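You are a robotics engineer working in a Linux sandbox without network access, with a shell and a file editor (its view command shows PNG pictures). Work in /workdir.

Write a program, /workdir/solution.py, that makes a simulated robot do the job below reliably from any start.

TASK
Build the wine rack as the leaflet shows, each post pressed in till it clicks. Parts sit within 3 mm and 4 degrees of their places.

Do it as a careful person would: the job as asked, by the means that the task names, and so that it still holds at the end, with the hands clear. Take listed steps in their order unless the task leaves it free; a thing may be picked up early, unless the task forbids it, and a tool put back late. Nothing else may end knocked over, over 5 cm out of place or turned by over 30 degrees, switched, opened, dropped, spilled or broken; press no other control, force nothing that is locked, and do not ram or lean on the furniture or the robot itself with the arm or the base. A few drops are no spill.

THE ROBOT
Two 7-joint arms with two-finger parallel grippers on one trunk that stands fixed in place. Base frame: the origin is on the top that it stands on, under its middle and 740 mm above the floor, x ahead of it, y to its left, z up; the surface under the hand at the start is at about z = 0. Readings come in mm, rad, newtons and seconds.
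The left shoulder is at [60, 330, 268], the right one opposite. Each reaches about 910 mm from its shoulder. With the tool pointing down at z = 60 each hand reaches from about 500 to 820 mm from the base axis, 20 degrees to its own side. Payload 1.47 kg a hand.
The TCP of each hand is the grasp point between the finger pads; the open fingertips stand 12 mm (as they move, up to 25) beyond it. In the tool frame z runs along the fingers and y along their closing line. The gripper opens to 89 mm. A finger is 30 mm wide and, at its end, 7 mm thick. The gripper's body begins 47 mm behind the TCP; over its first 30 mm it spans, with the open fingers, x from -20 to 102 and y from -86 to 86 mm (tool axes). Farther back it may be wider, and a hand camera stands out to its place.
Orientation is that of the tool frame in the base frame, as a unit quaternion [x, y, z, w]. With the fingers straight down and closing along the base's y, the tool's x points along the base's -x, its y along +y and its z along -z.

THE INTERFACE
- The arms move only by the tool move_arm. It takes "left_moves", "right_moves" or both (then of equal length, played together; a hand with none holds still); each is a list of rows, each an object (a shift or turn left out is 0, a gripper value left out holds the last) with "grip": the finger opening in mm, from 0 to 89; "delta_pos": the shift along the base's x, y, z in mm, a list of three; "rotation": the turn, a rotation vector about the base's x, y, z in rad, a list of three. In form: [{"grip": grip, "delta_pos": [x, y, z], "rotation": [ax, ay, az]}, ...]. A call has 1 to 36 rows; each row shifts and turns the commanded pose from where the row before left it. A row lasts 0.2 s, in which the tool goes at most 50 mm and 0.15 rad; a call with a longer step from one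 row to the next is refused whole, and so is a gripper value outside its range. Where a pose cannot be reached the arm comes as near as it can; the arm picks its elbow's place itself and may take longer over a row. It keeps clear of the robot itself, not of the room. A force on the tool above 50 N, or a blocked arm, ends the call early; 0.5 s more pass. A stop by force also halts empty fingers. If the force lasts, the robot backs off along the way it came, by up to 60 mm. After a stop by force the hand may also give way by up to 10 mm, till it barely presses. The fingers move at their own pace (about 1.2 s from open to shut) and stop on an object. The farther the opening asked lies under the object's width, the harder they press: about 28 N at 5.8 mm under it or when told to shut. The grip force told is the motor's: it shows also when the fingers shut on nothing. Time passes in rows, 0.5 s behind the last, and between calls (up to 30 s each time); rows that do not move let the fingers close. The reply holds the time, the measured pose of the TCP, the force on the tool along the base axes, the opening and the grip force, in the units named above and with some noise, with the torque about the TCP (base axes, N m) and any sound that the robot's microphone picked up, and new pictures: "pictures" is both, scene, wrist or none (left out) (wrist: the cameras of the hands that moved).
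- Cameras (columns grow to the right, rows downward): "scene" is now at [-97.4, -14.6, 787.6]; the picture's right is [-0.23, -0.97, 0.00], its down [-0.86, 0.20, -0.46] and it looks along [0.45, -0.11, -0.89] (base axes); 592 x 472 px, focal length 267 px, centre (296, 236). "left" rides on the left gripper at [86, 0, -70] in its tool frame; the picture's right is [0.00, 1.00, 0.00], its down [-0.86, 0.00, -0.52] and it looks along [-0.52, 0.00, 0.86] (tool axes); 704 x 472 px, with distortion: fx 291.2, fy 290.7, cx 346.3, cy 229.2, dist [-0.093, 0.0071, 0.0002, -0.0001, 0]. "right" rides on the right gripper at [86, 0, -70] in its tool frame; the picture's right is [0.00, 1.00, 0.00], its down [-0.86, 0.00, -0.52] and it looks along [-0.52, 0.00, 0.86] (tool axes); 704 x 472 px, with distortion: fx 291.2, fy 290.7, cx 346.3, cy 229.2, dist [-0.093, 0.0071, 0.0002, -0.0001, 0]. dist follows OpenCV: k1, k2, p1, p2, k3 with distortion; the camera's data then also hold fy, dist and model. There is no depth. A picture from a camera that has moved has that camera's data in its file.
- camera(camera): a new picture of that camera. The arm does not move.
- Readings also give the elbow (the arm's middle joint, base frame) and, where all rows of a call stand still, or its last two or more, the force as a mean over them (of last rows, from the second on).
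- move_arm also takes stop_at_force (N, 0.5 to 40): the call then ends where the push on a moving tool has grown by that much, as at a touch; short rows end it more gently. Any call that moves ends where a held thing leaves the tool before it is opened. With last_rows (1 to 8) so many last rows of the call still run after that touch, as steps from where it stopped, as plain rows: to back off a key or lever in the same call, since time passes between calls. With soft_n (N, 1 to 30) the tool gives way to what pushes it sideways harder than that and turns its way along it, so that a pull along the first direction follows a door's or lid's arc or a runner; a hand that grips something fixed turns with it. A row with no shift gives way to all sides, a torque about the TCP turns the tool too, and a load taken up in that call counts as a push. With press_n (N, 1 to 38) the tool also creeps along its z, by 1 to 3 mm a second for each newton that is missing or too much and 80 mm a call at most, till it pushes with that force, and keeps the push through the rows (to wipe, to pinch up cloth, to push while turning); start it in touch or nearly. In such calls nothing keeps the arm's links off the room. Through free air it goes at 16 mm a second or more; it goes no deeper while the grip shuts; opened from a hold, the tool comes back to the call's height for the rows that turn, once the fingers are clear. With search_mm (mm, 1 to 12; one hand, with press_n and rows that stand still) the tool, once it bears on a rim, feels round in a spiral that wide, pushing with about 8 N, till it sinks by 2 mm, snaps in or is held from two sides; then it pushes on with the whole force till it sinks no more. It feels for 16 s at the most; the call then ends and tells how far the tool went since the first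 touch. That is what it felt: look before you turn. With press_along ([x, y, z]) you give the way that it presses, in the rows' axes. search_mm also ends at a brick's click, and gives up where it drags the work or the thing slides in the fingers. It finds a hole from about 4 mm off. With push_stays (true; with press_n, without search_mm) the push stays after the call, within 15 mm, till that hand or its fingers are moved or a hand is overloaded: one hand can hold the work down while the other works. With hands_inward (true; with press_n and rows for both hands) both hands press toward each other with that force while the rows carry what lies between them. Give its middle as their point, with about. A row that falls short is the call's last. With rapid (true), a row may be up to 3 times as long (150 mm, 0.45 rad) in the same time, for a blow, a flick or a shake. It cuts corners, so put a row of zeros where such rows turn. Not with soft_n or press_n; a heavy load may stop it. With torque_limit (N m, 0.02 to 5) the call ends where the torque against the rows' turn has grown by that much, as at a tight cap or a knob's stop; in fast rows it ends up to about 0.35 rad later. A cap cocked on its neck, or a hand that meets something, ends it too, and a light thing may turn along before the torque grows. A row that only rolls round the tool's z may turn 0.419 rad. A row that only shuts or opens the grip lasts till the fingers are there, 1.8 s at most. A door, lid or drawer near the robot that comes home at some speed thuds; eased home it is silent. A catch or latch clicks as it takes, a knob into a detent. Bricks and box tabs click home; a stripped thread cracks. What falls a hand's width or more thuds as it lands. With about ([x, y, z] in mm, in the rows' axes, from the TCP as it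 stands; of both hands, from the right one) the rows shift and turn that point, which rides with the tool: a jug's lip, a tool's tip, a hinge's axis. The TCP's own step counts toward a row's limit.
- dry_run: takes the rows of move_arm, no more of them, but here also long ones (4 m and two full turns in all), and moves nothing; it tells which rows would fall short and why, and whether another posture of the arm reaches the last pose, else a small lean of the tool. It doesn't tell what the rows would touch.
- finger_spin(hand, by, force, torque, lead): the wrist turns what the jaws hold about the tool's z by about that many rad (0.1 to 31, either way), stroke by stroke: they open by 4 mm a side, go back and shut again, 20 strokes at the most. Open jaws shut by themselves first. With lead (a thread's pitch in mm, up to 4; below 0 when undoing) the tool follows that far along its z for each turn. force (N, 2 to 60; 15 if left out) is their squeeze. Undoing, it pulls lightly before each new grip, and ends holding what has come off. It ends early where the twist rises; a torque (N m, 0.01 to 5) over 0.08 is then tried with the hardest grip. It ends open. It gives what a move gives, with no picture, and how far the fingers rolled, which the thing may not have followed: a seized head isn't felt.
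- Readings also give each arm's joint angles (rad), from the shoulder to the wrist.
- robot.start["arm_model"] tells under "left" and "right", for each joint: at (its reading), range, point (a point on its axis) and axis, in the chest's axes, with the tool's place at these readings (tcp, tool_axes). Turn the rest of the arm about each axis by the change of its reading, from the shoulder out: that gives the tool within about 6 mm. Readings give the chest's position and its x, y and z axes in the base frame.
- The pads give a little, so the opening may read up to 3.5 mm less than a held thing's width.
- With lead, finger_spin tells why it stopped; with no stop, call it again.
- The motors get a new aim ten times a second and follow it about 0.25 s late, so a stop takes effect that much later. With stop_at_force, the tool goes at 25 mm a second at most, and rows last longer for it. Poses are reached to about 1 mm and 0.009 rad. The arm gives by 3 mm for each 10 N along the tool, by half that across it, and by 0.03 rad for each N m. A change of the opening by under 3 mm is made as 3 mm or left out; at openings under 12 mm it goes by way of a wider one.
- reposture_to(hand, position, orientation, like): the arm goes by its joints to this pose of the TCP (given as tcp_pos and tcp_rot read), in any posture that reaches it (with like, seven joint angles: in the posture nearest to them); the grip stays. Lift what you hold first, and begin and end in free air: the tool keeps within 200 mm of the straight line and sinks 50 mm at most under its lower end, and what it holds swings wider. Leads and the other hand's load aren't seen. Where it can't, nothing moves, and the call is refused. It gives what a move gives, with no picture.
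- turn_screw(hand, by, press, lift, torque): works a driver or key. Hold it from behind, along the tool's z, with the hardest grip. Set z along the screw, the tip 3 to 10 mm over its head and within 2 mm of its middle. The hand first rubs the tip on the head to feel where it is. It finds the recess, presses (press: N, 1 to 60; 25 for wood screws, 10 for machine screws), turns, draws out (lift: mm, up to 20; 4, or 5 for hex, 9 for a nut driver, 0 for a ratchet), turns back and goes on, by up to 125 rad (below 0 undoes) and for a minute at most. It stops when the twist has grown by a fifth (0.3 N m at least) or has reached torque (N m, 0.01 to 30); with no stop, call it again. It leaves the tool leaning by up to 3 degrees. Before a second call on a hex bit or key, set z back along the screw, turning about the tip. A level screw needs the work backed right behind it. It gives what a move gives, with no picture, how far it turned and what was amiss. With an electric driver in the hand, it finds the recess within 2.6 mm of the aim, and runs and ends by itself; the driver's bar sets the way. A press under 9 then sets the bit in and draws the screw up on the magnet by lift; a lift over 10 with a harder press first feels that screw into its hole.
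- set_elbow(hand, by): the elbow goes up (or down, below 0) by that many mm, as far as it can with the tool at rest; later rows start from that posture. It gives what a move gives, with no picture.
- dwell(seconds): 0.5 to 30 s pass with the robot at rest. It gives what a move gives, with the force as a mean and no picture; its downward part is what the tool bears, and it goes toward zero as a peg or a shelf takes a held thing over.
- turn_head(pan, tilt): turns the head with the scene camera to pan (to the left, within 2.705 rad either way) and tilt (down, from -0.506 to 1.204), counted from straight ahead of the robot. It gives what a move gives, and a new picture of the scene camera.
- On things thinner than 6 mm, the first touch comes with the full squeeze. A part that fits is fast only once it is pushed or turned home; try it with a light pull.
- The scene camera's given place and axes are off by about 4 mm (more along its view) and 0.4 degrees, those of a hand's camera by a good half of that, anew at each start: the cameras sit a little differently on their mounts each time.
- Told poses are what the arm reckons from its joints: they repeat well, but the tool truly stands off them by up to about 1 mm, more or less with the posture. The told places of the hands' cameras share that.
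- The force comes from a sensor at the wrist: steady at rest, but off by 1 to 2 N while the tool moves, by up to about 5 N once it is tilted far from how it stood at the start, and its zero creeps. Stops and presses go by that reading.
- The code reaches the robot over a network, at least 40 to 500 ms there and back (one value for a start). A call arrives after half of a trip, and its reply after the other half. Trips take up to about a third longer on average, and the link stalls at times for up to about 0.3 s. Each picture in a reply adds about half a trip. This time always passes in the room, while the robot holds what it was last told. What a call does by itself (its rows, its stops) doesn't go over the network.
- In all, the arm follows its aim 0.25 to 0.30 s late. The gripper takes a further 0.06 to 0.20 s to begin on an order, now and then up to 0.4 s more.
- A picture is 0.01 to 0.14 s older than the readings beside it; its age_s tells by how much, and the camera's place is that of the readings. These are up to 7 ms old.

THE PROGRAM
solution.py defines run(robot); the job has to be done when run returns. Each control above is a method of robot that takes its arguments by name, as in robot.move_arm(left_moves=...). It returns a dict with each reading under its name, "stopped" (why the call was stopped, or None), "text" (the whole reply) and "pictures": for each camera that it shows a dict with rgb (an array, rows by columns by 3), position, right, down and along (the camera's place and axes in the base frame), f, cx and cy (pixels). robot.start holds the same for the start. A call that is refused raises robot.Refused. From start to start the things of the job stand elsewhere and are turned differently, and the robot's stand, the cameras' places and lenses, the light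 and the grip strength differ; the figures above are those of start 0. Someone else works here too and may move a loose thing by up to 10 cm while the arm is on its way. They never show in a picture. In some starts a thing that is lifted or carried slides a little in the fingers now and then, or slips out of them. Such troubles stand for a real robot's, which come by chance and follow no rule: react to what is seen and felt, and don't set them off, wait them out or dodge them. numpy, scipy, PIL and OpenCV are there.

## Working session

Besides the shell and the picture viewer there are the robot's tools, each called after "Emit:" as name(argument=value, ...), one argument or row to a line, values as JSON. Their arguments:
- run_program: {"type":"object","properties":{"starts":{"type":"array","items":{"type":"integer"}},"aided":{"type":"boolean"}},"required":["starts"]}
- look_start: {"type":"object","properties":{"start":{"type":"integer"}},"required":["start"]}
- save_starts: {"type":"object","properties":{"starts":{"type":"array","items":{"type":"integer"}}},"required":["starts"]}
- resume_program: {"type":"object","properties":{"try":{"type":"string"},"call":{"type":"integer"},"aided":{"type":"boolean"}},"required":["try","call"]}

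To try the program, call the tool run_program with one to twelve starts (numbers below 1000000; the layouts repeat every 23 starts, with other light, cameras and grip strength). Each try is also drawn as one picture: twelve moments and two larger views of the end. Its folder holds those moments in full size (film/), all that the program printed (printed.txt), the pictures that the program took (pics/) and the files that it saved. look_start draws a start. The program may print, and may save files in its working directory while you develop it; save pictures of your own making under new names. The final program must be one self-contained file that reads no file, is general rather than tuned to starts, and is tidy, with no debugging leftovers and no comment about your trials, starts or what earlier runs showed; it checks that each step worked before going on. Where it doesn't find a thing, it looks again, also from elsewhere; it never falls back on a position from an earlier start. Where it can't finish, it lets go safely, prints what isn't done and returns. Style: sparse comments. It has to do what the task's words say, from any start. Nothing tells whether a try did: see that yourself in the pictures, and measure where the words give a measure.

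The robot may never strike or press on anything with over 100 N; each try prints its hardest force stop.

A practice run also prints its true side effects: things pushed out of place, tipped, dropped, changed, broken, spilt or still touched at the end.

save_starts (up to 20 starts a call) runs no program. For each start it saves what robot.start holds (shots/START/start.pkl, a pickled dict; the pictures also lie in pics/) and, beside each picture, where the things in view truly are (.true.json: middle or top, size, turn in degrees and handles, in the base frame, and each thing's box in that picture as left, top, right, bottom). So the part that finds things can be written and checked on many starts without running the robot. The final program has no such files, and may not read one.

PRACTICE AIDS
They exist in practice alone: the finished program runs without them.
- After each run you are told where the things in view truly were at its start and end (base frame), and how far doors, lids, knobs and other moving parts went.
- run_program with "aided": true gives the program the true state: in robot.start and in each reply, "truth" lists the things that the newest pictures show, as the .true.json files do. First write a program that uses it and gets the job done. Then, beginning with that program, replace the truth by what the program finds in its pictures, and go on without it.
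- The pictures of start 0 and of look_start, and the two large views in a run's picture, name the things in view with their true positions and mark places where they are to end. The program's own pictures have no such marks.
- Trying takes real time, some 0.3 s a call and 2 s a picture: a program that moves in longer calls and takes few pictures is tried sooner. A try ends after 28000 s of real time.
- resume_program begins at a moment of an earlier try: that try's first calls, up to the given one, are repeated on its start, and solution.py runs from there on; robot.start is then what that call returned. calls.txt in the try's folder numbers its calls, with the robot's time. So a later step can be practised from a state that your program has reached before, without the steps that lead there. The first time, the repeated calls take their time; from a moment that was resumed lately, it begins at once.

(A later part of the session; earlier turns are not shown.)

Emit:
run_program(
  starts=[293,294,295,296,297,298,299,300,301,302,303,304],
)

```text
start 293: the program ran to its end; ended at 2322 s after 974 calls; force stops 0; side effects: none; picture: runs/052_start293/film.png
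truly, at the start (base frame, mm): wine rack base middle [290.0, 167.0, 18.0], turned -76.0 degrees; neck rail middle [356.0, 354.0, 18.0], turned 2.0 degrees; bottle rail middle [572.0, 206.0, 18.0], turned 142.0 degrees; neck rail middle [299.0, 459.0, 18.0], turned 1.0 degrees; bottle rail middle [382.0, -89.0, 18.0], turned 11.0 degrees; neck rail middle [324.0, 660.0, 18.0], turned 6.0 degrees; bottle rail middle [390.0, -361.0, 18.0], turned -23.0 degrees; top bar middle [358.0, 416.0, 16.0], turned 92.0 degrees; top bar middle [92.0, -107.0, 16.0], turned 174.0 degrees; rack post middle [245.0, 535.0, 51.0], turned -90.0 degrees; rack post middle [310.0, 535.0, 51.0], turned -90.0 degrees; rack post middle [245.0, -215.0, 51.0], turned -90.0 degrees; rack post middle [310.0, -215.0, 51.0], turned -90.0 degrees; rack post middle [375.0, 535.0, 51.0], turned -90.0 degrees; rack post middle [440.0, 535.0, 51.0], turned -90.0 degrees; rack post middle [375.0, -215.0, 51.0], turned -90.0 degrees
truly, at the end (base frame, mm): wine rack base middle [290.0, 167.0, 18.0], turned -76.0 degrees; neck rail middle [351.0, 385.0, 11.0], turned 1.0 degrees; bottle rail middle [572.0, 206.0, 18.0], turned 142.0 degrees; neck rail middle [299.0, 459.0, 18.0], turned 1.0 degrees; bottle rail middle [382.0, -89.0, 18.0], turned 11.0 degrees; neck rail middle [324.0, 660.0, 18.0], turned 6.0 degrees; bottle rail middle [390.0, -361.0, 18.0], turned -23.0 degrees; top bar middle [358.0, 416.0, 16.0], turned 92.0 degrees; top bar middle [92.0, -107.0, 16.0], turned 174.0 degrees; rack post middle [245.0, 535.0, 51.0], turned -90.0 degrees; rack post middle [310.0, 535.0, 51.0], turned -90.0 degrees; rack post middle [245.0, -215.0, 51.0], turned -90.0 degrees; rack post middle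 [310.0, -215.0, 51.0], turned -90.0 degrees; rack post middle [375.0, 535.0, 51.0], turned -90.0 degrees; rack post middle [440.0, 535.0, 51.0], turned -90.0 degrees; rack post middle [375.0, -215.0, 51.0], turned -90.0 degrees
Setback: a neck rail is not where it was.
Setback: a neck rail is not where it was.
Setback: a neck rail is not where it was.
Setback: a neck rail is not where it was.
Setback: a neck rail is not where it was.
Setback: a neck rail is not where it was.
Setback: a neck rail is not where it was.
Setback: a neck rail is not where it was.
Setback: a neck rail is not where it was.
Setback: a neck rail is not where it was.
Setback: the neck rail slipped out of the right hand.
Setback: a neck rail is not where it was.
Not done, as a neck rail is not where it was. Still to be put in: 3 x neck rail, 3 x bottle rail, 8 x post, 2 x top bar

start 294: the program ran to its end; ended at 917 s after 546 calls; force stops 0; side effects: none; picture: runs/052_start294/film.png
truly, at the start (base frame, mm): wine rack base middle [299.0, -133.0, 18.0], turned -178.0 degrees; neck rail middle [561.0, 232.0, 18.0], turned 68.0 degrees; bottle rail middle [289.0, -310.0, 18.0], turned 177.0 degrees; neck rail middle [306.0, 156.0, 18.0], turned -9.0 degrees; bottle rail middle [355.0, -373.0, 18.0], turned -178.0 degrees; neck rail middle [212.0, 74.0, 18.0], turned 9.0 degrees; bottle rail middle [144.0, -460.0, 18.0], turned -173.0 degrees; top bar middle [552.0, 28.0, 16.0], turned -54.0 degrees; top bar middle [229.0, -654.0, 16.0], turned 116.0 degrees; rack post middle [245.0, 235.0, 51.0], turned -90.0 degrees; rack post middle [310.0, 235.0, 51.0], turned -90.0 degrees; rack post middle [245.0, -515.0, 51.0], turned -90.0 degrees; rack post middle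 [310.0, -515.0, 51.0], turned -90.0 degrees; rack post middle [375.0, 235.0, 51.0], turned -90.0 degrees; rack post middle [440.0, 235.0, 51.0], turned -90.0 degrees; rack post middle [375.0, -515.0, 51.0], turned -90.0 degrees
truly, at the end (base frame, mm): wine rack base middle [295.0, -131.0, 18.0], turned -177.0 degrees; neck rail middle [298.0, -197.0, 40.0], turned 3.0 degrees; bottle rail middle [292.0, -67.0, 142.0], turned -177.0 degrees; neck rail middle [298.0, -197.0, 142.0], turned 3.0 degrees; bottle rail middle [292.0, -67.0, 40.0], turned -177.0 degrees; neck rail middle [298.0, -197.0, 244.0], turned -177.0 degrees; bottle rail middle [292.0, -67.0, 244.0], turned 2.0 degrees; top bar middle [185.0, -136.0, 264.0], turned 3.0 degrees; top bar middle [405.0, -127.0, 264.0], turned -177.0 degrees; rack post middle [402.0, -62.0, 193.0], turned -145.0 degrees; rack post middle [188.0, -202.0, 91.0], turned -158.0 degrees; rack post middle [182.0, -72.0, 91.0], turned -63.0 degrees; rack post middle [408.0, -192.0, 193.0], turned -21.0 degrees; rack post middle [408.0, -192.0, 91.0], turned -123.0 degrees; rack post middle [402.0, -62.0, 91.0], turned -122.0 degrees; rack post middle [183.0, -72.0, 193.0], turned -2.0 degrees
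Setback: a neck rail is not where it was.
Setback: the bottle rail didn't go in.
The wine rack is built.

start 295: the program ran to its end; ended at 707 s after 450 calls; force stops 0; side effects: none; picture: runs/052_start295/film.png
truly, at the start (base frame, mm): wine rack base middle [309.0, 63.0, 18.0], turned 174.0 degrees; neck rail middle [511.0, 229.0, 18.0], turned -1.0 degrees; bottle rail middle [301.0, -96.0, 18.0], turned 12.0 degrees; neck rail middle [194.0, 231.0, 18.0], turned -2.0 degrees; bottle rail middle [199.0, -195.0, 18.0], turned 0.0 degrees; neck rail middle [400.0, 338.0, 18.0], turned 21.0 degrees; bottle rail middle [295.0, -242.0, 18.0], turned 0.0 degrees; top bar middle [293.0, 495.0, 20.0], turned -90.0 degrees; top bar middle [280.0, -458.0, 18.0], turned 147.0 degrees; rack post middle [195.0, 435.0, 51.0], turned -90.0 degrees; rack post middle [260.0, 435.0, 51.0], turned -90.0 degrees; rack post middle [195.0, -315.0, 51.0], turned -90.0 degrees; rack post middle [260.0, -315.0, 51.0], turned -90.0 degrees; rack post middle [325.0, 435.0, 51.0], turned -90.0 degrees; rack post middle [390.0, 435.0, 51.0], turned -90.0 degrees; rack post middle [325.0, -315.0, 51.0], turned -90.0 degrees
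truly, at the end (base frame, mm): wine rack base middle [310.0, 63.0, 18.0], turned 174.0 degrees; neck rail middle [316.0, 128.0, 142.0], turned -6.0 degrees; bottle rail middle [303.0, -2.0, 142.0], turned -6.0 degrees; neck rail middle [316.0, 128.0, 40.0], turned -6.0 degrees; bottle rail middle [303.0, -2.0, 40.0], turned -6.0 degrees; neck rail middle [316.0, 127.0, 244.0], turned -6.0 degrees; bottle rail middle [303.0, -2.0, 244.0], turned -6.0 degrees; top bar middle [200.0, 74.0, 264.0], turned 174.0 degrees; top bar middle [419.0, 51.0, 264.0], turned 174.0 degrees; rack post middle [194.0, 9.0, 193.0], turned 168.0 degrees; rack post middle [206.0, 139.0, 193.0], turned -123.0 degrees; rack post middle [413.0, -13.0, 193.0], turned -88.0 degrees; rack post middle [425.0, 116.0, 91.0], turned -29.0 degrees; rack post middle [412.0, -13.0, 91.0], turned -144.0 degrees; rack post middle [207.0, 139.0, 91.0], turned -164.0 degrees; rack post middle [425.0, 117.0, 193.0], turned -40.0 degrees
Setback: a bottle rail is not where it was.
The wine rack is built.

start 296: the program ran to its end; ended at 776 s after 449 calls; force stops 0; side effects: none; picture: runs/052_start296/film.png
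truly, at the start (base frame, mm): wine rack base middle [293.0, -19.0, 18.0], turned -38.0 degrees; neck rail middle [532.0, 110.0, 18.0], turned 92.0 degrees; bottle rail middle [360.0, -222.0, 18.0], turned 0.0 degrees; neck rail middle [232.0, 224.0, 18.0], turned -1.0 degrees; bottle rail middle [334.0, -275.0, 18.0], turned 6.0 degrees; neck rail middle [374.0, 279.0, 18.0], turned 0.0 degrees; bottle rail middle [292.0, -340.0, 18.0], turned 5.0 degrees; top bar middle [343.0, 395.0, 20.0], turned -90.0 degrees; top bar middle [278.0, -577.0, 16.0], turned 76.0 degrees; rack post middle [245.0, 335.0, 51.0], turned -90.0 degrees; rack post middle [310.0, 335.0, 51.0], turned -90.0 degrees; rack post middle [245.0, -415.0, 51.0], turned -90.0 degrees; rack post middle [310.0, -415.0, 51.0], turned -90.0 degrees; rack post middle [375.0, 335.0, 51.0], turned -90.0 degrees; rack post middle [440.0, 335.0, 51.0], turned -90.0 degrees; rack post middle [375.0, -415.0, 51.0], turned -90.0 degrees
truly, at the end (base frame, mm): wine rack base middle [293.0, -19.0, 18.0], turned -38.0 degrees; neck rail middle [333.0, 33.0, 142.0], turned -38.0 degrees; bottle rail middle [254.0, -70.0, 40.0], turned -38.0 degrees; neck rail middle [333.0, 33.0, 40.0], turned -38.0 degrees; bottle rail middle [254.0, -71.0, 142.0], turned -38.0 degrees; neck rail middle [332.0, 33.0, 244.0], turned -38.0 degrees; bottle rail middle [254.0, -71.0, 244.0], turned -38.0 degrees; top bar middle [206.0, 49.0, 264.0], turned 143.0 degrees; top bar middle [379.0, -87.0, 264.0], turned 143.0 degrees; rack post middle [167.0, -3.0, 91.0], turned -94.0 degrees; rack post middle [246.0, 100.0, 91.0], turned -164.0 degrees; rack post middle [167.0, -3.0, 193.0], turned -58.0 degrees; rack post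 middle [419.0, -35.0, 193.0], turned -69.0 degrees; rack post middle [420.0, -35.0, 91.0], turned -115.0 degrees; rack post middle [341.0, -138.0, 91.0], turned -144.0 degrees; rack post middle [246.0, 101.0, 193.0], turned 118.0 degrees
Setback: a neck rail is not where it was.
The wine rack is built.

start 297: the program ran to its end; ended at 708 s after 468 calls; force stops 0; side effects: none; picture: runs/052_start297/film.png
truly, at the start (base frame, mm): wine rack base middle [390.0, -133.0, 18.0], turned 66.0 degrees; neck rail middle [350.0, 55.0, 18.0], turned 0.0 degrees; bottle rail middle [515.0, -453.0, 18.0], turned 94.0 degrees; neck rail middle [126.0, 64.0, 18.0], turned 80.0 degrees; bottle rail middle [285.0, -415.0, 18.0], turned -15.0 degrees; neck rail middle [358.0, 171.0, 18.0], turned 1.0 degrees; bottle rail middle [327.0, -660.0, 18.0], turned 9.0 degrees; top bar middle [368.0, 110.0, 16.0], turned 77.0 degrees; top bar middle [342.0, -575.0, 20.0], turned -90.0 degrees; rack post middle [245.0, 235.0, 51.0], turned -90.0 degrees; rack post middle [310.0, 235.0, 51.0], turned -90.0 degrees; rack post middle [245.0, -515.0, 51.0], turned -90.0 degrees; rack post middle [310.0, -515.0, 51.0], turned -90.0 degrees; rack post middle [375.0, 235.0, 51.0], turned -90.0 degrees; rack post middle [440.0, 235.0, 51.0], turned -90.0 degrees; rack post middle [375.0, -515.0, 51.0], turned -90.0 degrees
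truly, at the end (base frame, mm): wine rack base middle [390.0, -136.0, 18.0], turned 65.0 degrees; neck rail middle [449.0, -164.0, 40.0], turned -115.0 degrees; bottle rail middle [331.0, -109.0, 40.0], turned 65.0 degrees; neck rail middle [449.0, -163.0, 142.0], turned 65.0 degrees; bottle rail middle [330.0, -110.0, 142.0], turned 65.0 degrees; neck rail middle [449.0, -163.0, 244.0], turned 65.0 degrees; bottle rail middle [331.0, -110.0, 244.0], turned 65.0 degrees; top bar middle [344.0, -237.0, 264.0], turned 66.0 degrees; top bar middle [436.0, -37.0, 264.0], turned 66.0 degrees; rack post middle [402.0, -263.0, 91.0], turned -152.0 degrees; rack post middle [377.0, -9.0, 91.0], turned -130.0 degrees; rack post middle [376.0, -10.0, 193.0], turned 36.0 degrees; rack post middle [496.0, -64.0, 193.0], turned -18.0 degrees; rack post middle [285.0, -209.0, 91.0], turned -132.0 degrees; rack post middle [495.0, -64.0, 91.0], turned -107.0 degrees; rack post middle [285.0, -210.0, 193.0], turned -28.0 degrees
Setback: the bottle rail slipped out of the right hand.
The wine rack is built.

start 298: the program ran to its end; ended at 641 s after 456 calls; force stops 0; side effects: none; picture: runs/052_start298/film.png
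truly, at the start (base frame, mm): wine rack base middle [246.0, 50.0, 18.0], turned -139.0 degrees; neck rail middle [178.0, 351.0, 18.0], turned -94.0 degrees; bottle rail middle [444.0, 52.0, 18.0], turned 86.0 degrees; neck rail middle [467.0, 256.0, 18.0], turned 0.0 degrees; bottle rail middle [351.0, -150.0, 18.0], turned -1.0 degrees; neck rail middle [560.0, 491.0, 18.0], turned -113.0 degrees; bottle rail middle [317.0, -214.0, 18.0], turned -1.0 degrees; top bar middle [227.0, 633.0, 16.0], turned 112.0 degrees; top bar middle [493.0, -319.0, 16.0], turned -9.0 degrees; rack post middle [245.0, 485.0, 51.0], turned -90.0 degrees; rack post middle [310.0, 485.0, 51.0], turned -90.0 degrees; rack post middle [245.0, -265.0, 51.0], turned -90.0 degrees; rack post middle [310.0, -265.0, 51.0], turned -90.0 degrees; rack post middle [375.0, 485.0, 51.0], turned -90.0 degrees; rack post middle [440.0, 485.0, 51.0], turned -90.0 degrees; rack post middle [375.0, -265.0, 51.0], turned -90.0 degrees
truly, at the end (base frame, mm): wine rack base middle [246.0, 50.0, 18.0], turned -139.0 degrees; neck rail middle [289.0, 1.0, 142.0], turned -139.0 degrees; bottle rail middle [203.0, 98.0, 40.0], turned 42.0 degrees; neck rail middle [289.0, 1.0, 40.0], turned -139.0 degrees; bottle rail middle [203.0, 99.0, 142.0], turned 42.0 degrees; neck rail middle [290.0, 1.0, 244.0], turned -138.0 degrees; bottle rail middle [203.0, 99.0, 244.0], turned 42.0 degrees; top bar middle [165.0, -23.0, 264.0], turned -138.0 degrees; top bar middle [328.0, 123.0, 264.0], turned 42.0 degrees; rack post middle [286.0, 172.0, 91.0], turned 152.0 degrees; rack post middle [207.0, -71.0, 193.0], turned 172.0 degrees; rack post middle [372.0, 74.0, 91.0], turned -20.0 degrees; rack post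 middle [121.0, 25.0, 91.0], turned -56.0 degrees; rack post middle [121.0, 26.0, 193.0], turned 165.0 degrees; rack post middle [372.0, 74.0, 193.0], turned -160.0 degrees; rack post middle [207.0, -71.0, 91.0], turned -26.0 degrees
Setback: a neck rail is not where it was.
Setback: there is no room for the fingers at the top bar.
The wine rack is built.

start 299: the program ran to its end; ended at 854 s after 481 calls; force stops 0; side effects: none; picture: runs/052_start299/film.png
truly, at the start (base frame, mm): wine rack base middle [338.0, -184.0, 18.0], turned 58.0 degrees; neck rail middle [314.0, 33.0, 18.0], turned -2.0 degrees; bottle rail middle [301.0, -393.0, 18.0], turned -1.0 degrees; neck rail middle [92.0, 71.0, 18.0], turned -97.0 degrees; bottle rail middle [182.0, -448.0, 18.0], turned 4.0 degrees; neck rail middle [495.0, 118.0, 18.0], turned -3.0 degrees; bottle rail middle [328.0, -506.0, 18.0], turned 3.0 degrees; top bar middle [279.0, 330.0, 11.0], turned -41.0 degrees; top bar middle [294.0, -710.0, 16.0], turned 132.0 degrees; rack post middle [195.0, 185.0, 51.0], turned -90.0 degrees; rack post middle [260.0, 185.0, 51.0], turned -90.0 degrees; rack post middle [195.0, -565.0, 51.0], turned -90.0 degrees; rack post middle [260.0, -565.0, 51.0], turned -90.0 degrees; rack post middle [325.0, 185.0, 51.0], turned -90.0 degrees; rack post middle [390.0, 185.0, 51.0], turned -90.0 degrees; rack post middle [325.0, -565.0, 51.0], turned -90.0 degrees
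truly, at the end (base frame, mm): wine rack base middle [338.0, -184.0, 18.0], turned 58.0 degrees; neck rail middle [393.0, -218.0, 40.0], turned -122.0 degrees; bottle rail middle [283.0, -150.0, 40.0], turned 58.0 degrees; neck rail middle [393.0, -218.0, 142.0], turned -122.0 degrees; bottle rail middle [282.0, -150.0, 142.0], turned 57.0 degrees; neck rail middle [393.0, -218.0, 244.0], turned 58.0 degrees; bottle rail middle [282.0, -150.0, 244.0], turned 57.0 degrees; top bar middle [396.0, -91.0, 264.0], turned 58.0 degrees; top bar middle [278.0, -277.0, 264.0], turned 58.0 degrees; rack post middle [452.0, -126.0, 193.0], turned -167.0 degrees; rack post middle [342.0, -57.0, 193.0], turned -114.0 degrees; rack post middle [223.0, -243.0, 193.0], turned -4.0 degrees; rack post middle [452.0, -126.0, 91.0], turned -107.0 degrees; rack post middle [224.0, -242.0, 91.0], turned -128.0 degrees; rack post middle [342.0, -57.0, 91.0], turned -81.0 degrees; leaflet middle [603.0, -490.0, 133.0], turned -90.0 degrees
Setback: a top bar is not where it was.
The wine rack is built.

start 300: the program ran to its end; ended at 640 s after 450 calls; force stops 0; side effects: none; picture: runs/052_start300/film.png
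truly, at the start (base frame, mm): wine rack base middle [234.0, 81.0, 18.0], turned 93.0 degrees; neck rail middle [414.0, 74.0, 18.0], turned -115.0 degrees; bottle rail middle [242.0, -114.0, 18.0], turned 179.0 degrees; neck rail middle [356.0, 272.0, 18.0], turned -7.0 degrees; bottle rail middle [273.0, -181.0, 18.0], turned -1.0 degrees; neck rail middle [302.0, 379.0, 18.0], turned 3.0 degrees; bottle rail middle [330.0, -254.0, 18.0], turned 5.0 degrees; top bar middle [261.0, 521.0, 19.0], turned -58.0 degrees; top bar middle [370.0, -478.0, 16.0], turned 52.0 degrees; rack post middle [245.0, 435.0, 51.0], turned -90.0 degrees; rack post middle [310.0, 435.0, 51.0], turned -90.0 degrees; rack post middle [245.0, -315.0, 51.0], turned -90.0 degrees; rack post middle [310.0, -315.0, 51.0], turned -90.0 degrees; rack post middle [375.0, 435.0, 51.0], turned -90.0 degrees; rack post middle [440.0, 435.0, 51.0], turned -90.0 degrees; rack post middle [375.0, -315.0, 51.0], turned -90.0 degrees
truly, at the end (base frame, mm): wine rack base middle [232.0, 83.0, 18.0], turned 92.0 degrees; neck rail middle [297.0, 86.0, 40.0], turned -88.0 degrees; bottle rail middle [167.0, 81.0, 40.0], turned -88.0 degrees; neck rail middle [297.0, 85.0, 142.0], turned -88.0 degrees; bottle rail middle [167.0, 81.0, 142.0], turned 92.0 degrees; neck rail middle [298.0, 85.0, 244.0], turned -88.0 degrees; bottle rail middle [167.0, 81.0, 244.0], turned 92.0 degrees; top bar middle [236.0, -27.0, 264.0], turned -89.0 degrees; top bar middle [228.0, 193.0, 264.0], turned -88.0 degrees; rack post middle [171.0, -29.0, 193.0], turned 156.0 degrees; rack post middle [293.0, 195.0, 91.0], turned -143.0 degrees; rack post middle [163.0, 191.0, 91.0], turned 156.0 degrees; rack post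 middle [301.0, -25.0, 193.0], turned -67.0 degrees; rack post middle [301.0, -24.0, 91.0], turned 170.0 degrees; rack post middle [171.0, -29.0, 91.0], turned -140.0 degrees; rack post middle [163.0, 191.0, 193.0], turned -5.0 degrees
The wine rack is built.

start 301: the program ran to its end; ended at 767 s after 474 calls; force stops 0; side effects: none; picture: runs/052_start301/film.png
truly, at the start (base frame, mm): wine rack base middle [238.0, -95.0, 18.0], turned -26.0 degrees; neck rail middle [595.0, -12.0, 18.0], turned 34.0 degrees; bottle rail middle [349.0, -280.0, 18.0], turned -8.0 degrees; neck rail middle [319.0, 180.0, 18.0], turned 155.0 degrees; bottle rail middle [349.0, -356.0, 18.0], turned -1.0 degrees; neck rail middle [365.0, 440.0, 18.0], turned 9.0 degrees; bottle rail middle [301.0, -409.0, 18.0], turned -2.0 degrees; top bar middle [546.0, 265.0, 16.0], turned 114.0 degrees; top bar middle [430.0, -624.0, 16.0], turned 115.0 degrees; rack post middle [245.0, 285.0, 51.0], turned -90.0 degrees; rack post middle [310.0, 285.0, 51.0], turned -90.0 degrees; rack post middle [245.0, -465.0, 51.0], turned -90.0 degrees; rack post middle [310.0, -465.0, 51.0], turned -90.0 degrees; rack post middle [375.0, 285.0, 51.0], turned -90.0 degrees; rack post middle [440.0, 285.0, 51.0], turned -90.0 degrees; rack post middle [375.0, -465.0, 51.0], turned -90.0 degrees
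truly, at the end (base frame, mm): wine rack base middle [234.0, -91.0, 18.0], turned -27.0 degrees; neck rail middle [264.0, -34.0, 142.0], turned -27.0 degrees; bottle rail middle [205.0, -150.0, 40.0], turned -27.0 degrees; neck rail middle [263.0, -33.0, 40.0], turned 153.0 degrees; bottle rail middle [205.0, -150.0, 142.0], turned -27.0 degrees; neck rail middle [264.0, -34.0, 244.0], turned -27.0 degrees; bottle rail middle [206.0, -150.0, 244.0], turned -26.0 degrees; top bar middle [333.0, -141.0, 264.0], turned -27.0 degrees; top bar middle [136.0, -42.0, 264.0], turned 153.0 degrees; rack post middle [165.0, 16.0, 193.0], turned -84.0 degrees; rack post middle [107.0, -101.0, 193.0], turned -104.0 degrees; rack post middle [303.0, -199.0, 193.0], turned -60.0 degrees; rack post middle [362.0, -83.0, 193.0], turned -38.0 degrees; rack post middle [361.0, -83.0, 91.0], turned -125.0 degrees; rack post middle [303.0, -199.0, 91.0], turned -138.0 degrees; rack post middle [106.0, -100.0, 91.0], turned -14.0 degrees
Setback: a neck rail is not where it was.
The wine rack is built.

start 302: the program ran to its end; ended at 666 s after 461 calls; force stops 0; side effects: none; picture: runs/052_start302/film.png
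truly, at the start (base frame, mm): wine rack base middle [261.0, 117.0, 18.0], turned -10.0 degrees; neck rail middle [335.0, 274.0, 18.0], turned 0.0 degrees; bottle rail middle [373.0, -117.0, 18.0], turned -34.0 degrees; neck rail middle [384.0, 321.0, 18.0], turned -2.0 degrees; bottle rail middle [517.0, -203.0, 18.0], turned -92.0 degrees; neck rail middle [310.0, 378.0, 18.0], turned 2.0 degrees; bottle rail middle [291.0, -249.0, 18.0], turned 8.0 degrees; top bar middle [183.0, 528.0, 16.0], turned 110.0 degrees; top bar middle [429.0, -439.0, 11.0], turned 105.0 degrees; rack post middle [245.0, 435.0, 51.0], turned -90.0 degrees; rack post middle [310.0, 435.0, 51.0], turned -90.0 degrees; rack post middle [245.0, -315.0, 51.0], turned -90.0 degrees; rack post middle [310.0, -315.0, 51.0], turned -90.0 degrees; rack post middle [375.0, 435.0, 51.0], turned -90.0 degrees; rack post middle [440.0, 435.0, 51.0], turned -90.0 degrees; rack post middle [375.0, -315.0, 51.0], turned -90.0 degrees
truly, at the end (base frame, mm): wine rack base middle [261.0, 117.0, 18.0], turned -10.0 degrees; neck rail middle [272.0, 181.0, 40.0], turned -10.0 degrees; bottle rail middle [249.0, 53.0, 142.0], turned -10.0 degrees; neck rail middle [272.0, 181.0, 142.0], turned -10.0 degrees; bottle rail middle [249.0, 53.0, 40.0], turned -10.0 degrees; neck rail middle [272.0, 181.0, 244.0], turned -10.0 degrees; bottle rail middle [249.0, 53.0, 244.0], turned -10.0 degrees; top bar middle [368.0, 97.0, 264.0], turned -10.0 degrees; top bar middle [151.0, 136.0, 264.0], turned -10.0 degrees; rack post middle [141.0, 72.0, 193.0], turned 176.0 degrees; rack post middle [164.0, 201.0, 91.0], turned -125.0 degrees; rack post middle [141.0, 73.0, 91.0], turned -103.0 degrees; rack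 post middle [164.0, 200.0, 193.0], turned 156.0 degrees; rack post middle [381.0, 162.0, 91.0], turned -111.0 degrees; rack post middle [358.0, 34.0, 91.0], turned 68.0 degrees; rack post middle [357.0, 34.0, 193.0], turned -19.0 degrees
Setback: a neck rail is not where it was.
The wine rack is built.

start 303: the program ran to its end; ended at 802 s after 493 calls; force stops 0; side effects: none; picture: runs/052_start303/film.png
truly, at the start (base frame, mm): wine rack base middle [338.0, 130.0, 18.0], turned -73.0 degrees; neck rail middle [290.0, 331.0, 18.0], turned 3.0 degrees; bottle rail middle [142.0, 119.0, 18.0], turned 76.0 degrees; neck rail middle [333.0, 382.0, 18.0], turned 3.0 degrees; bottle rail middle [359.0, -123.0, 18.0], turned 4.0 degrees; neck rail middle [208.0, 448.0, 18.0], turned 1.0 degrees; bottle rail middle [136.0, -151.0, 18.0], turned 95.0 degrees; top bar middle [410.0, 668.0, 16.0], turned 99.0 degrees; top bar middle [335.0, -373.0, 16.0], turned 99.0 degrees; rack post middle [245.0, 535.0, 51.0], turned -90.0 degrees; rack post middle [310.0, 535.0, 51.0], turned -90.0 degrees; rack post middle [245.0, -215.0, 51.0], turned -90.0 degrees; rack post middle [310.0, -215.0, 51.0], turned -90.0 degrees; rack post middle [375.0, 535.0, 51.0], turned -90.0 degrees; rack post middle [440.0, 535.0, 51.0], turned -90.0 degrees; rack post middle [375.0, -215.0, 51.0], turned -90.0 degrees
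truly, at the end (base frame, mm): wine rack base middle [338.0, 130.0, 18.0], turned -73.0 degrees; neck rail middle [400.0, 149.0, 142.0], turned -73.0 degrees; bottle rail middle [276.0, 111.0, 40.0], turned 107.0 degrees; neck rail middle [400.0, 149.0, 40.0], turned -73.0 degrees; bottle rail middle [276.0, 111.0, 142.0], turned 107.0 degrees; neck rail middle [400.0, 149.0, 244.0], turned 107.0 degrees; bottle rail middle [275.0, 111.0, 244.0], turned 107.0 degrees; top bar middle [370.0, 25.0, 264.0], turned 107.0 degrees; top bar middle [305.0, 235.0, 264.0], turned -73.0 degrees; rack post middle [432.0, 44.0, 193.0], turned 93.0 degrees; rack post middle [308.0, 6.0, 193.0], turned -178.0 degrees; rack post middle [244.0, 217.0, 91.0], turned 16.0 degrees; rack post middle [368.0, 254.0, 193.0], turned -101.0 degrees; rack post middle [244.0, 216.0, 193.0], turned -145.0 degrees; rack post middle [368.0, 254.0, 91.0], turned -48.0 degrees; rack post middle [307.0, 6.0, 91.0], turned -149.0 degrees
Setback: the neck rail slipped out of the left hand.
The wine rack is built.

start 304: the program ran to its end; ended at 889 s after 536 calls; force stops 0; side effects: none; picture: runs/052_start304/film.png
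truly, at the start (base frame, mm): wine rack base middle [280.0, 85.0, 18.0], turned -69.0 degrees; neck rail middle [528.0, 151.0, 18.0], turned -57.0 degrees; bottle rail middle [262.0, -106.0, 18.0], turned -1.0 degrees; neck rail middle [357.0, 580.0, 18.0], turned 158.0 degrees; bottle rail middle [237.0, -200.0, 18.0], turned -1.0 degrees; neck rail middle [601.0, 363.0, 18.0], turned 171.0 degrees; bottle rail middle [302.0, -265.0, 18.0], turned -5.0 degrees; top bar middle [343.0, 495.0, 20.0], turned -90.0 degrees; top bar middle [269.0, -436.0, 11.0], turned -60.0 degrees; rack post middle [245.0, 435.0, 51.0], turned -90.0 degrees; rack post middle [310.0, 435.0, 51.0], turned -90.0 degrees; rack post middle [245.0, -315.0, 51.0], turned -90.0 degrees; rack post middle [310.0, -315.0, 51.0], turned -90.0 degrees; rack post middle [375.0, 435.0, 51.0], turned -90.0 degrees; rack post middle [440.0, 435.0, 51.0], turned -90.0 degrees; rack post middle [375.0, -315.0, 51.0], turned -90.0 degrees
truly, at the end (base frame, mm): wine rack base middle [280.0, 84.0, 18.0], turned -69.0 degrees; neck rail middle [340.0, 108.0, 40.0], turned -69.0 degrees; bottle rail middle [220.0, 60.0, 40.0], turned -69.0 degrees; neck rail middle [340.0, 108.0, 142.0], turned 111.0 degrees; bottle rail middle [220.0, 60.0, 142.0], turned 111.0 degrees; neck rail middle [340.0, 109.0, 244.0], turned 111.0 degrees; bottle rail middle [220.0, 61.0, 244.0], turned -69.0 degrees; top bar middle [320.0, -18.0, 264.0], turned 112.0 degrees; top bar middle [240.0, 187.0, 264.0], turned 112.0 degrees; rack post middle [180.0, 163.0, 193.0], turned -158.0 degrees; rack post middle [260.0, -42.0, 193.0], turned -138.0 degrees; rack post middle [180.0, 163.0, 91.0], turned -63.0 degrees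; rack post middle [380.0, 6.0, 193.0], turned -78.0 degrees; rack post middle [260.0, -42.0, 91.0], turned -85.0 degrees; rack post middle [380.0, 5.0, 91.0], turned -52.0 degrees
The wine rack is built.
```

```bash
cd /workdir; ls runs/052_start293/pics/*.png | xargs -n1 basename | sort -n | head -90 | tr '\n' ' '; cat src/g_lookout.py
```

```text
000_left.png 000_right.png 000_scene.png 011_left.png 014_left.png 016_left.png 021_left.png 023_left.png 026_left.png 035_right.png 037_right.png 040_right.png 045_right.png 047_right.png 050_right.png 055_left.png 057_left.png 060_left.png 062_left.png 068_right.png 072_right.png 074_right.png 076_right.png 081_left.png 085_left.png 087_left.png 089_left.png 093_left.png 095_left.png 097_left.png 099_left.png 101_left.png 104_left.png 107_left.png 109_left.png 113_left.png 117_left.png 124_right.png 126_right.png 128_right.png 130_right.png 132_right.png 135_right.png 138_right.png 140_right.png 143_right.png 148_right.png 155_left.png 157_left.png 159_left.png 161_left.png 164_left.png 166_left.png 169_left.png 171_left.png 175_left.png 179_left.png 185_right.png 188_right.png 190_right.png 192_right.png 194_right.png 196_right.png 199_right.png 201_right.png 205_right.png 209_right.png 216_left.png 220_left.png 223_left.png 225_left.png 228_left.png 232_left.png 234_left.png 236_left.png 238_left.png 240_left.png 242_left.png 245_left.png 247_left.png 251_left.png 255_left.png 261_right.png 263_right.png 265_right.png 267_right.png 269_right.png 272_right.png 275_right.png 277_right.png from f_rig import *  # DEV


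# ---------------------------------------------------------------- keeping track of the parts

STOCK = {"base": 1, "holder": 2, "neck rail": 3, "bottle rail": 3, "top bar": 2, "post": 8}
STATIONS = [(330, 150, -90, 0.3), (240, 110, 180, 0.3), (470, 200, 180, 0.45),
            (430, 540, -150, 0.45), (300, 660, -90, 0.4), (130, 600, 180, 0.35)]
MORE_STATIONS = [(420, 60, 0, 0.3), (400, 340, 90, 0.3), (250, 560, 0, 0.3), (0, 620, -90, 0.3), (130, 130, -135, 0.2)]
LIKELY, CERTAIN = 0.5, 0.65
UNMOVED = stiffness([1.5, 1.5, 0.2], [0.01, 0.01, 0.05])
UPRIGHT = stiffness([20, 20, 1.5], [2e-4, 2e-4, 0.3])
EYE = np.array([86.0, 0, -70])


def camera_at(eye, yaw, lean):
    pose = tool_down(eye, yaw, lean)
    return shifted(pose, -pose[:3, :3] @ EYE)


def learn_whites(views):
    for lens in {view.lens for view in views}:
        colours = np.concatenate([view.table_colours() for view in views if view.lens is lens])
        for tolerance in (0.15, 0.05, 0.02):
            tone = tones(colours, np.median(colours, 0))
            colours = colours[(np.abs(tone[:, 1:]) < tolerance).all(1)]
        lens.white = np.median(colours, 0)


def stocked_holder(pose, views):
    """A holder and its posts, the way round in which the views show them."""
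    ways = [[Part("holder", way)] + [Part("post", way @ frame([x, 0, 42])) for x in HOLDER_SOCKETS]
            for way in (pose, pose @ frame([0, 56, 0]) @ turn(EZ, np.pi))]
    return max(ways, key=lambda parts: sum(tint(post.shape, post.pose, views, NO_SOLIDS) for post in parts[1:]))


def guesses(kind, cloud, random):
    """Axes along which a stray part may lie, with the credit each needs: the likeliest patches, then beside them."""
    axes = []
    while len(axes) < 4 and (axis := locate(kind, cloud, random, leaning=True)) is not None:
        axes.append(axis)
        yield axis, LIKELY
    along = SHAPES[kind].half.max() / 3
    for offset, axis in itertools.product([(along, 0, 0), (-along, 0, 0), (0, 9, 0), (0, -9, 0)], axes[:3]):
        yield axis @ frame(offset), CERTAIN


class Lookout(Rig):
    def __init__(self, robot):
        super().__init__(robot)
        self.rack, self.table = {}, ANYWHERE

    def loose(self):
        taken = [*self.rack.values(), *(arm.held for arm in self.arms)]
        return [part for part in self.parts if part not in taken and part.kind != "holder"]

    def off_base(self, points):
        """How far outside the base's outline each point lies."""
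        return (np.abs(apply(inverse(self.rack[0].pose), points)[..., :2]) - SHAPES["base"].half[:2]).max(-1)

    def on_rack(self, part):
        return part.position[2] > self.rack[0].position[2] + 8 and self.off_base(part.position) < 0

    def missing(self):
        return [kind for kind, count in STOCK.items() for _ in range(count - sum(p.kind == kind for p in self.parts))]

    def screens(self, *parts):
        """What may hide these parts from a camera."""
        return np.concatenate([NO_SOLIDS] + [grown(part.solids, -0.5) for part in self.parts if part not in parts])

    def tour(self, stations):
        views = []
        for arm in (arm for arm in self.arms if not arm.held):
            self.park(self.other(arm))
            self.grip(arm, 89)
            for x, y, yaw, lean in stations:
                for height in (400, 520):
                    if self.go_to(arm, [camera_at([x, arm.side * y, height], arm.side * math.radians(yaw), lean)]):
                        views.append(self.look(arm))
                        break
        return views

    def views_round(self, spot):
        views = []
        for arm in sorted(self.arms, key=lambda arm: -arm.side * spot[1]):
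            if arm.held or len(views) > 2:
                continue
            self.park(self.other(arm))
            self.grip(arm, 89)
            for bearing in np.arange(4) * np.pi / 2:
                poses = [camera_at([spot[0] - reach * math.cos(yaw), spot[1] - reach * math.sin(yaw), height], yaw, lean)
                         for yaw in bearing + np.array([-0.4, 0, 0.4])
                         for reach, height, lean in ((140, 340, -0.1), (120, 470, 0.1))]
                if self.go_to(arm, poses):
                    views.append(self.look(arm))
        return views

    def survey(self):
        for arm in self.arms:
            self.move(arm, tool_down([min(arm.pose[0, 3], 400), arm.pose[1, 3], 330], 0))
        self.take_stock(self.tour(STATIONS))
        self.search()

    def take_stock(self, views):
        learn_whites(views)
        ground = Cloud(views, [-150, -950, 0], [950, 950, 0])
        self.table = find_table(ground)
        leaflet = find_leaflet(ground, self.table, self.random)
        cloud = Cloud(views, [*self.table[0], 10], [*self.table[1], 25], leaflet_solids(leaflet), self.table)
        self.parts, axes = [], {}
        for kind in self.missing()[:-STOCK["post"]]:
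            axis = locate(kind, cloud, self.random)
            if axis is None:
                continue
            fit, _ = identify(kind, axis, views, self.screens())
            if kind == "holder":
                self.parts += stocked_holder(fit.pose, views)
            else:
                self.parts.append(Part(kind, fit.pose, fit.prior))
                axes[self.parts[-1]] = axis
        calibrate(self.parts, views, self.screens)
        for part in list(self.parts):
            if part in axes:
                fit, score = identify(part.kind, axes[part], views, self.screens(part))
            else:
                near = best_views(views, part.pose, self.screens(part))
                fit = Fit(part.shape, part.pose, near, self.screens(part))
                score = credit(part.shape, fit, near, self.screens(part))
            part.pose, part.prior = fit.pose, fit.prior
            part.score = score  # DEV
            if score < CERTAIN and part.kind != "holder":
                self.lose(part)
        calibrate(self.parts, views, self.screens)
        self.rack = {0: part for part in self.parts if part.kind == "base"}
        beyond = span((self.table[1, 0], 1500), (-1500, 1500), (0, 330))
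        self.scenery = np.concatenate([leaflet_solids(leaflet, views, self.screens()), [beyond]])

    def search(self):
        """Looks for what is missing: where it was last known to be, then all over the table."""
        if self.rack and self.rack_in_doubt:
            self.search_round(self.rack[0].position)
        while self.missing() and self.clues:
            self.search_round(self.clues.pop(0))
        self.clues = []
        if self.missing():
            self.review(self.tour(STATIONS + MORE_STATIONS), *self.table, 85)

    def search_round(self, spot):
        low, high = np.maximum(spot[:2] - 240, self.table[0]), np.minimum(spot[:2] + 240, self.table[1])
        self.review(self.views_round(spot), low, high, 80 + max([30] + [part.position[2] for part in self.rack.values()]))

    def review(self, views, low, high, top):
        """Checks the known parts between two corners, and takes in what else lies there."""
        if not views:
            return
        if self.rack:
            self.rack_in_doubt = not (self.follow_rack(best_views(views, self.rack[0].pose, NO_SOLIDS)) or self.find_rack(views))
        for part in self.loose():
            if (part.position[:2] > low).all() and (part.position[:2] < high).all() and not self.confirm(part, views):
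                self.lose(part)
        known = np.concatenate([self.solids(), self.scenery[:-1]])
        cloud = Cloud(views, [*low, 5], [*high, top], known, self.table)
        for part in self.parts:
            if part.kind in self.missing():
                cloud.discount(views, part)
        for kind in self.missing():
            for axis, needed in guesses(kind, cloud, self.random):
                fit, score = identify(kind, axis, views, self.screens(), leaning=True)
                if score > (CERTAIN if self.clues else needed) and sunk(SHAPES[kind], fit.pose, self.solids()) < 6:
                    self.take_in(kind, fit)
                    break

    def take_in(self, kind, fit):
        """Adds a part that has turned up, as the nearest lost one of its kind if there is one."""
        part = min((part for part in self.lost if part.kind == kind),
                   key=lambda part: gap_between(part.pose, fit.pose)[0], default=Part(kind, fit.pose))
        part.pose, part.prior = fit.pose, fit.prior
        self.lost = [other for other in self.lost if other is not part]
        self.parts.append(part)
        if kind == "base":
            self.rack = {0: part}

    def confirm(self, part, views):
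        """Refines a loose part's pose; False if the views ought to show it and don't."""
        screens = self.screens(part)
        views = best_views(views, part.pose, screens)
        fit = unmoved = Fit(part.shape, part.pose, views, screens, part.prior + UNMOVED * (len(views) == 1))
        if fit.seen < 40:
            return True
        bonus = 0 if slid_by(part.shape, fit.pose, views, screens) else 0.1
        if fit.support < 0.75 or not bonus:
            fit = max(unmoved, fit_sliding(part.shape, part.pose, views, screens, part.prior),
                      key=lambda fit: fit.support + bonus * (fit is unmoved) - 0.04 * max(sunk(part.shape, fit.pose, screens) - 3, 0))
        score = credit(part.shape, fit, views, screens)
        report("    confirm", part.kind, show(fit.pose), fit.pose[:3, 3] - part.position, fit.support, score, fit.seen)  # DEV
        if turned_over(part.kind, fit, views, screens).evidence > fit.evidence + (15 if part.kind in RAILS else 8):
            report("    TURNED OVER")  # DEV
            return False
        if score > LIKELY:
            shift, spin = step_between(part.pose, fit.pose)
            roll = part.pose[:3, 2] * (part.pose[:3, 2] @ spin) * (part.kind == "post")
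            part.pose = twisted(part.pose, np.r_[shift, spin - roll])
        return score > LIKELY

    def follow_rack(self, views, start=None):
        """Moves what is built, as one piece, to where the views show it; False if they don't."""
        origin, built = self.rack[0].pose, list(self.rack.values())
        shape = joined([part.shape for part in built], [inverse(origin) @ part.pose for part in built])
        guess = resting_poses("base", origin if start is None else start)[0]
        fit = Fit(shape, guess, views, self.screens(*built), UPRIGHT, (4.0, 2.0, 1.0))
        if fit.support < CERTAIN:
            wider = Fit(shape, guess, views, self.screens(*built), UPRIGHT, (14.0, *WIDE_REACH))
            fit = max(fit, wider, key=lambda fit: fit.support)
        report("    rack", fit.pose[:3, 3] - origin[:3, 3], np.degrees(heading(inverse(origin) @ fit.pose)), fit.support, fit.seen)  # DEV
        if fit.seen < 40:
            return start is None
        if fit.support > LIKELY:
            for part in built + [part for part in self.loose() if self.on_rack(part)]:
                part.pose = fit.pose @ inverse(origin) @ part.pose
        return fit.support > LIKELY

    def find_rack(self, views):
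        """Finds the rack again after it was shifted."""
        origin = self.rack[0].pose
        cloud = Cloud(views, [*(origin[:2, 3] - 280), 15], [*(origin[:2, 3] + 280), 15], NO_SOLIDS, self.table)
        axis = locate("base", cloud, self.random)
        if axis is None:
            return False
        way = resting_poses("base", axis)[0]
        way = way if way[:3, 0] @ origin[:3, 0] > 0 else way @ turn(EZ, np.pi)
        return any(self.follow_rack(views, way @ frame([x, y, 0])) for x in (0, -18, 18) for y in (0, -18, 18))
```

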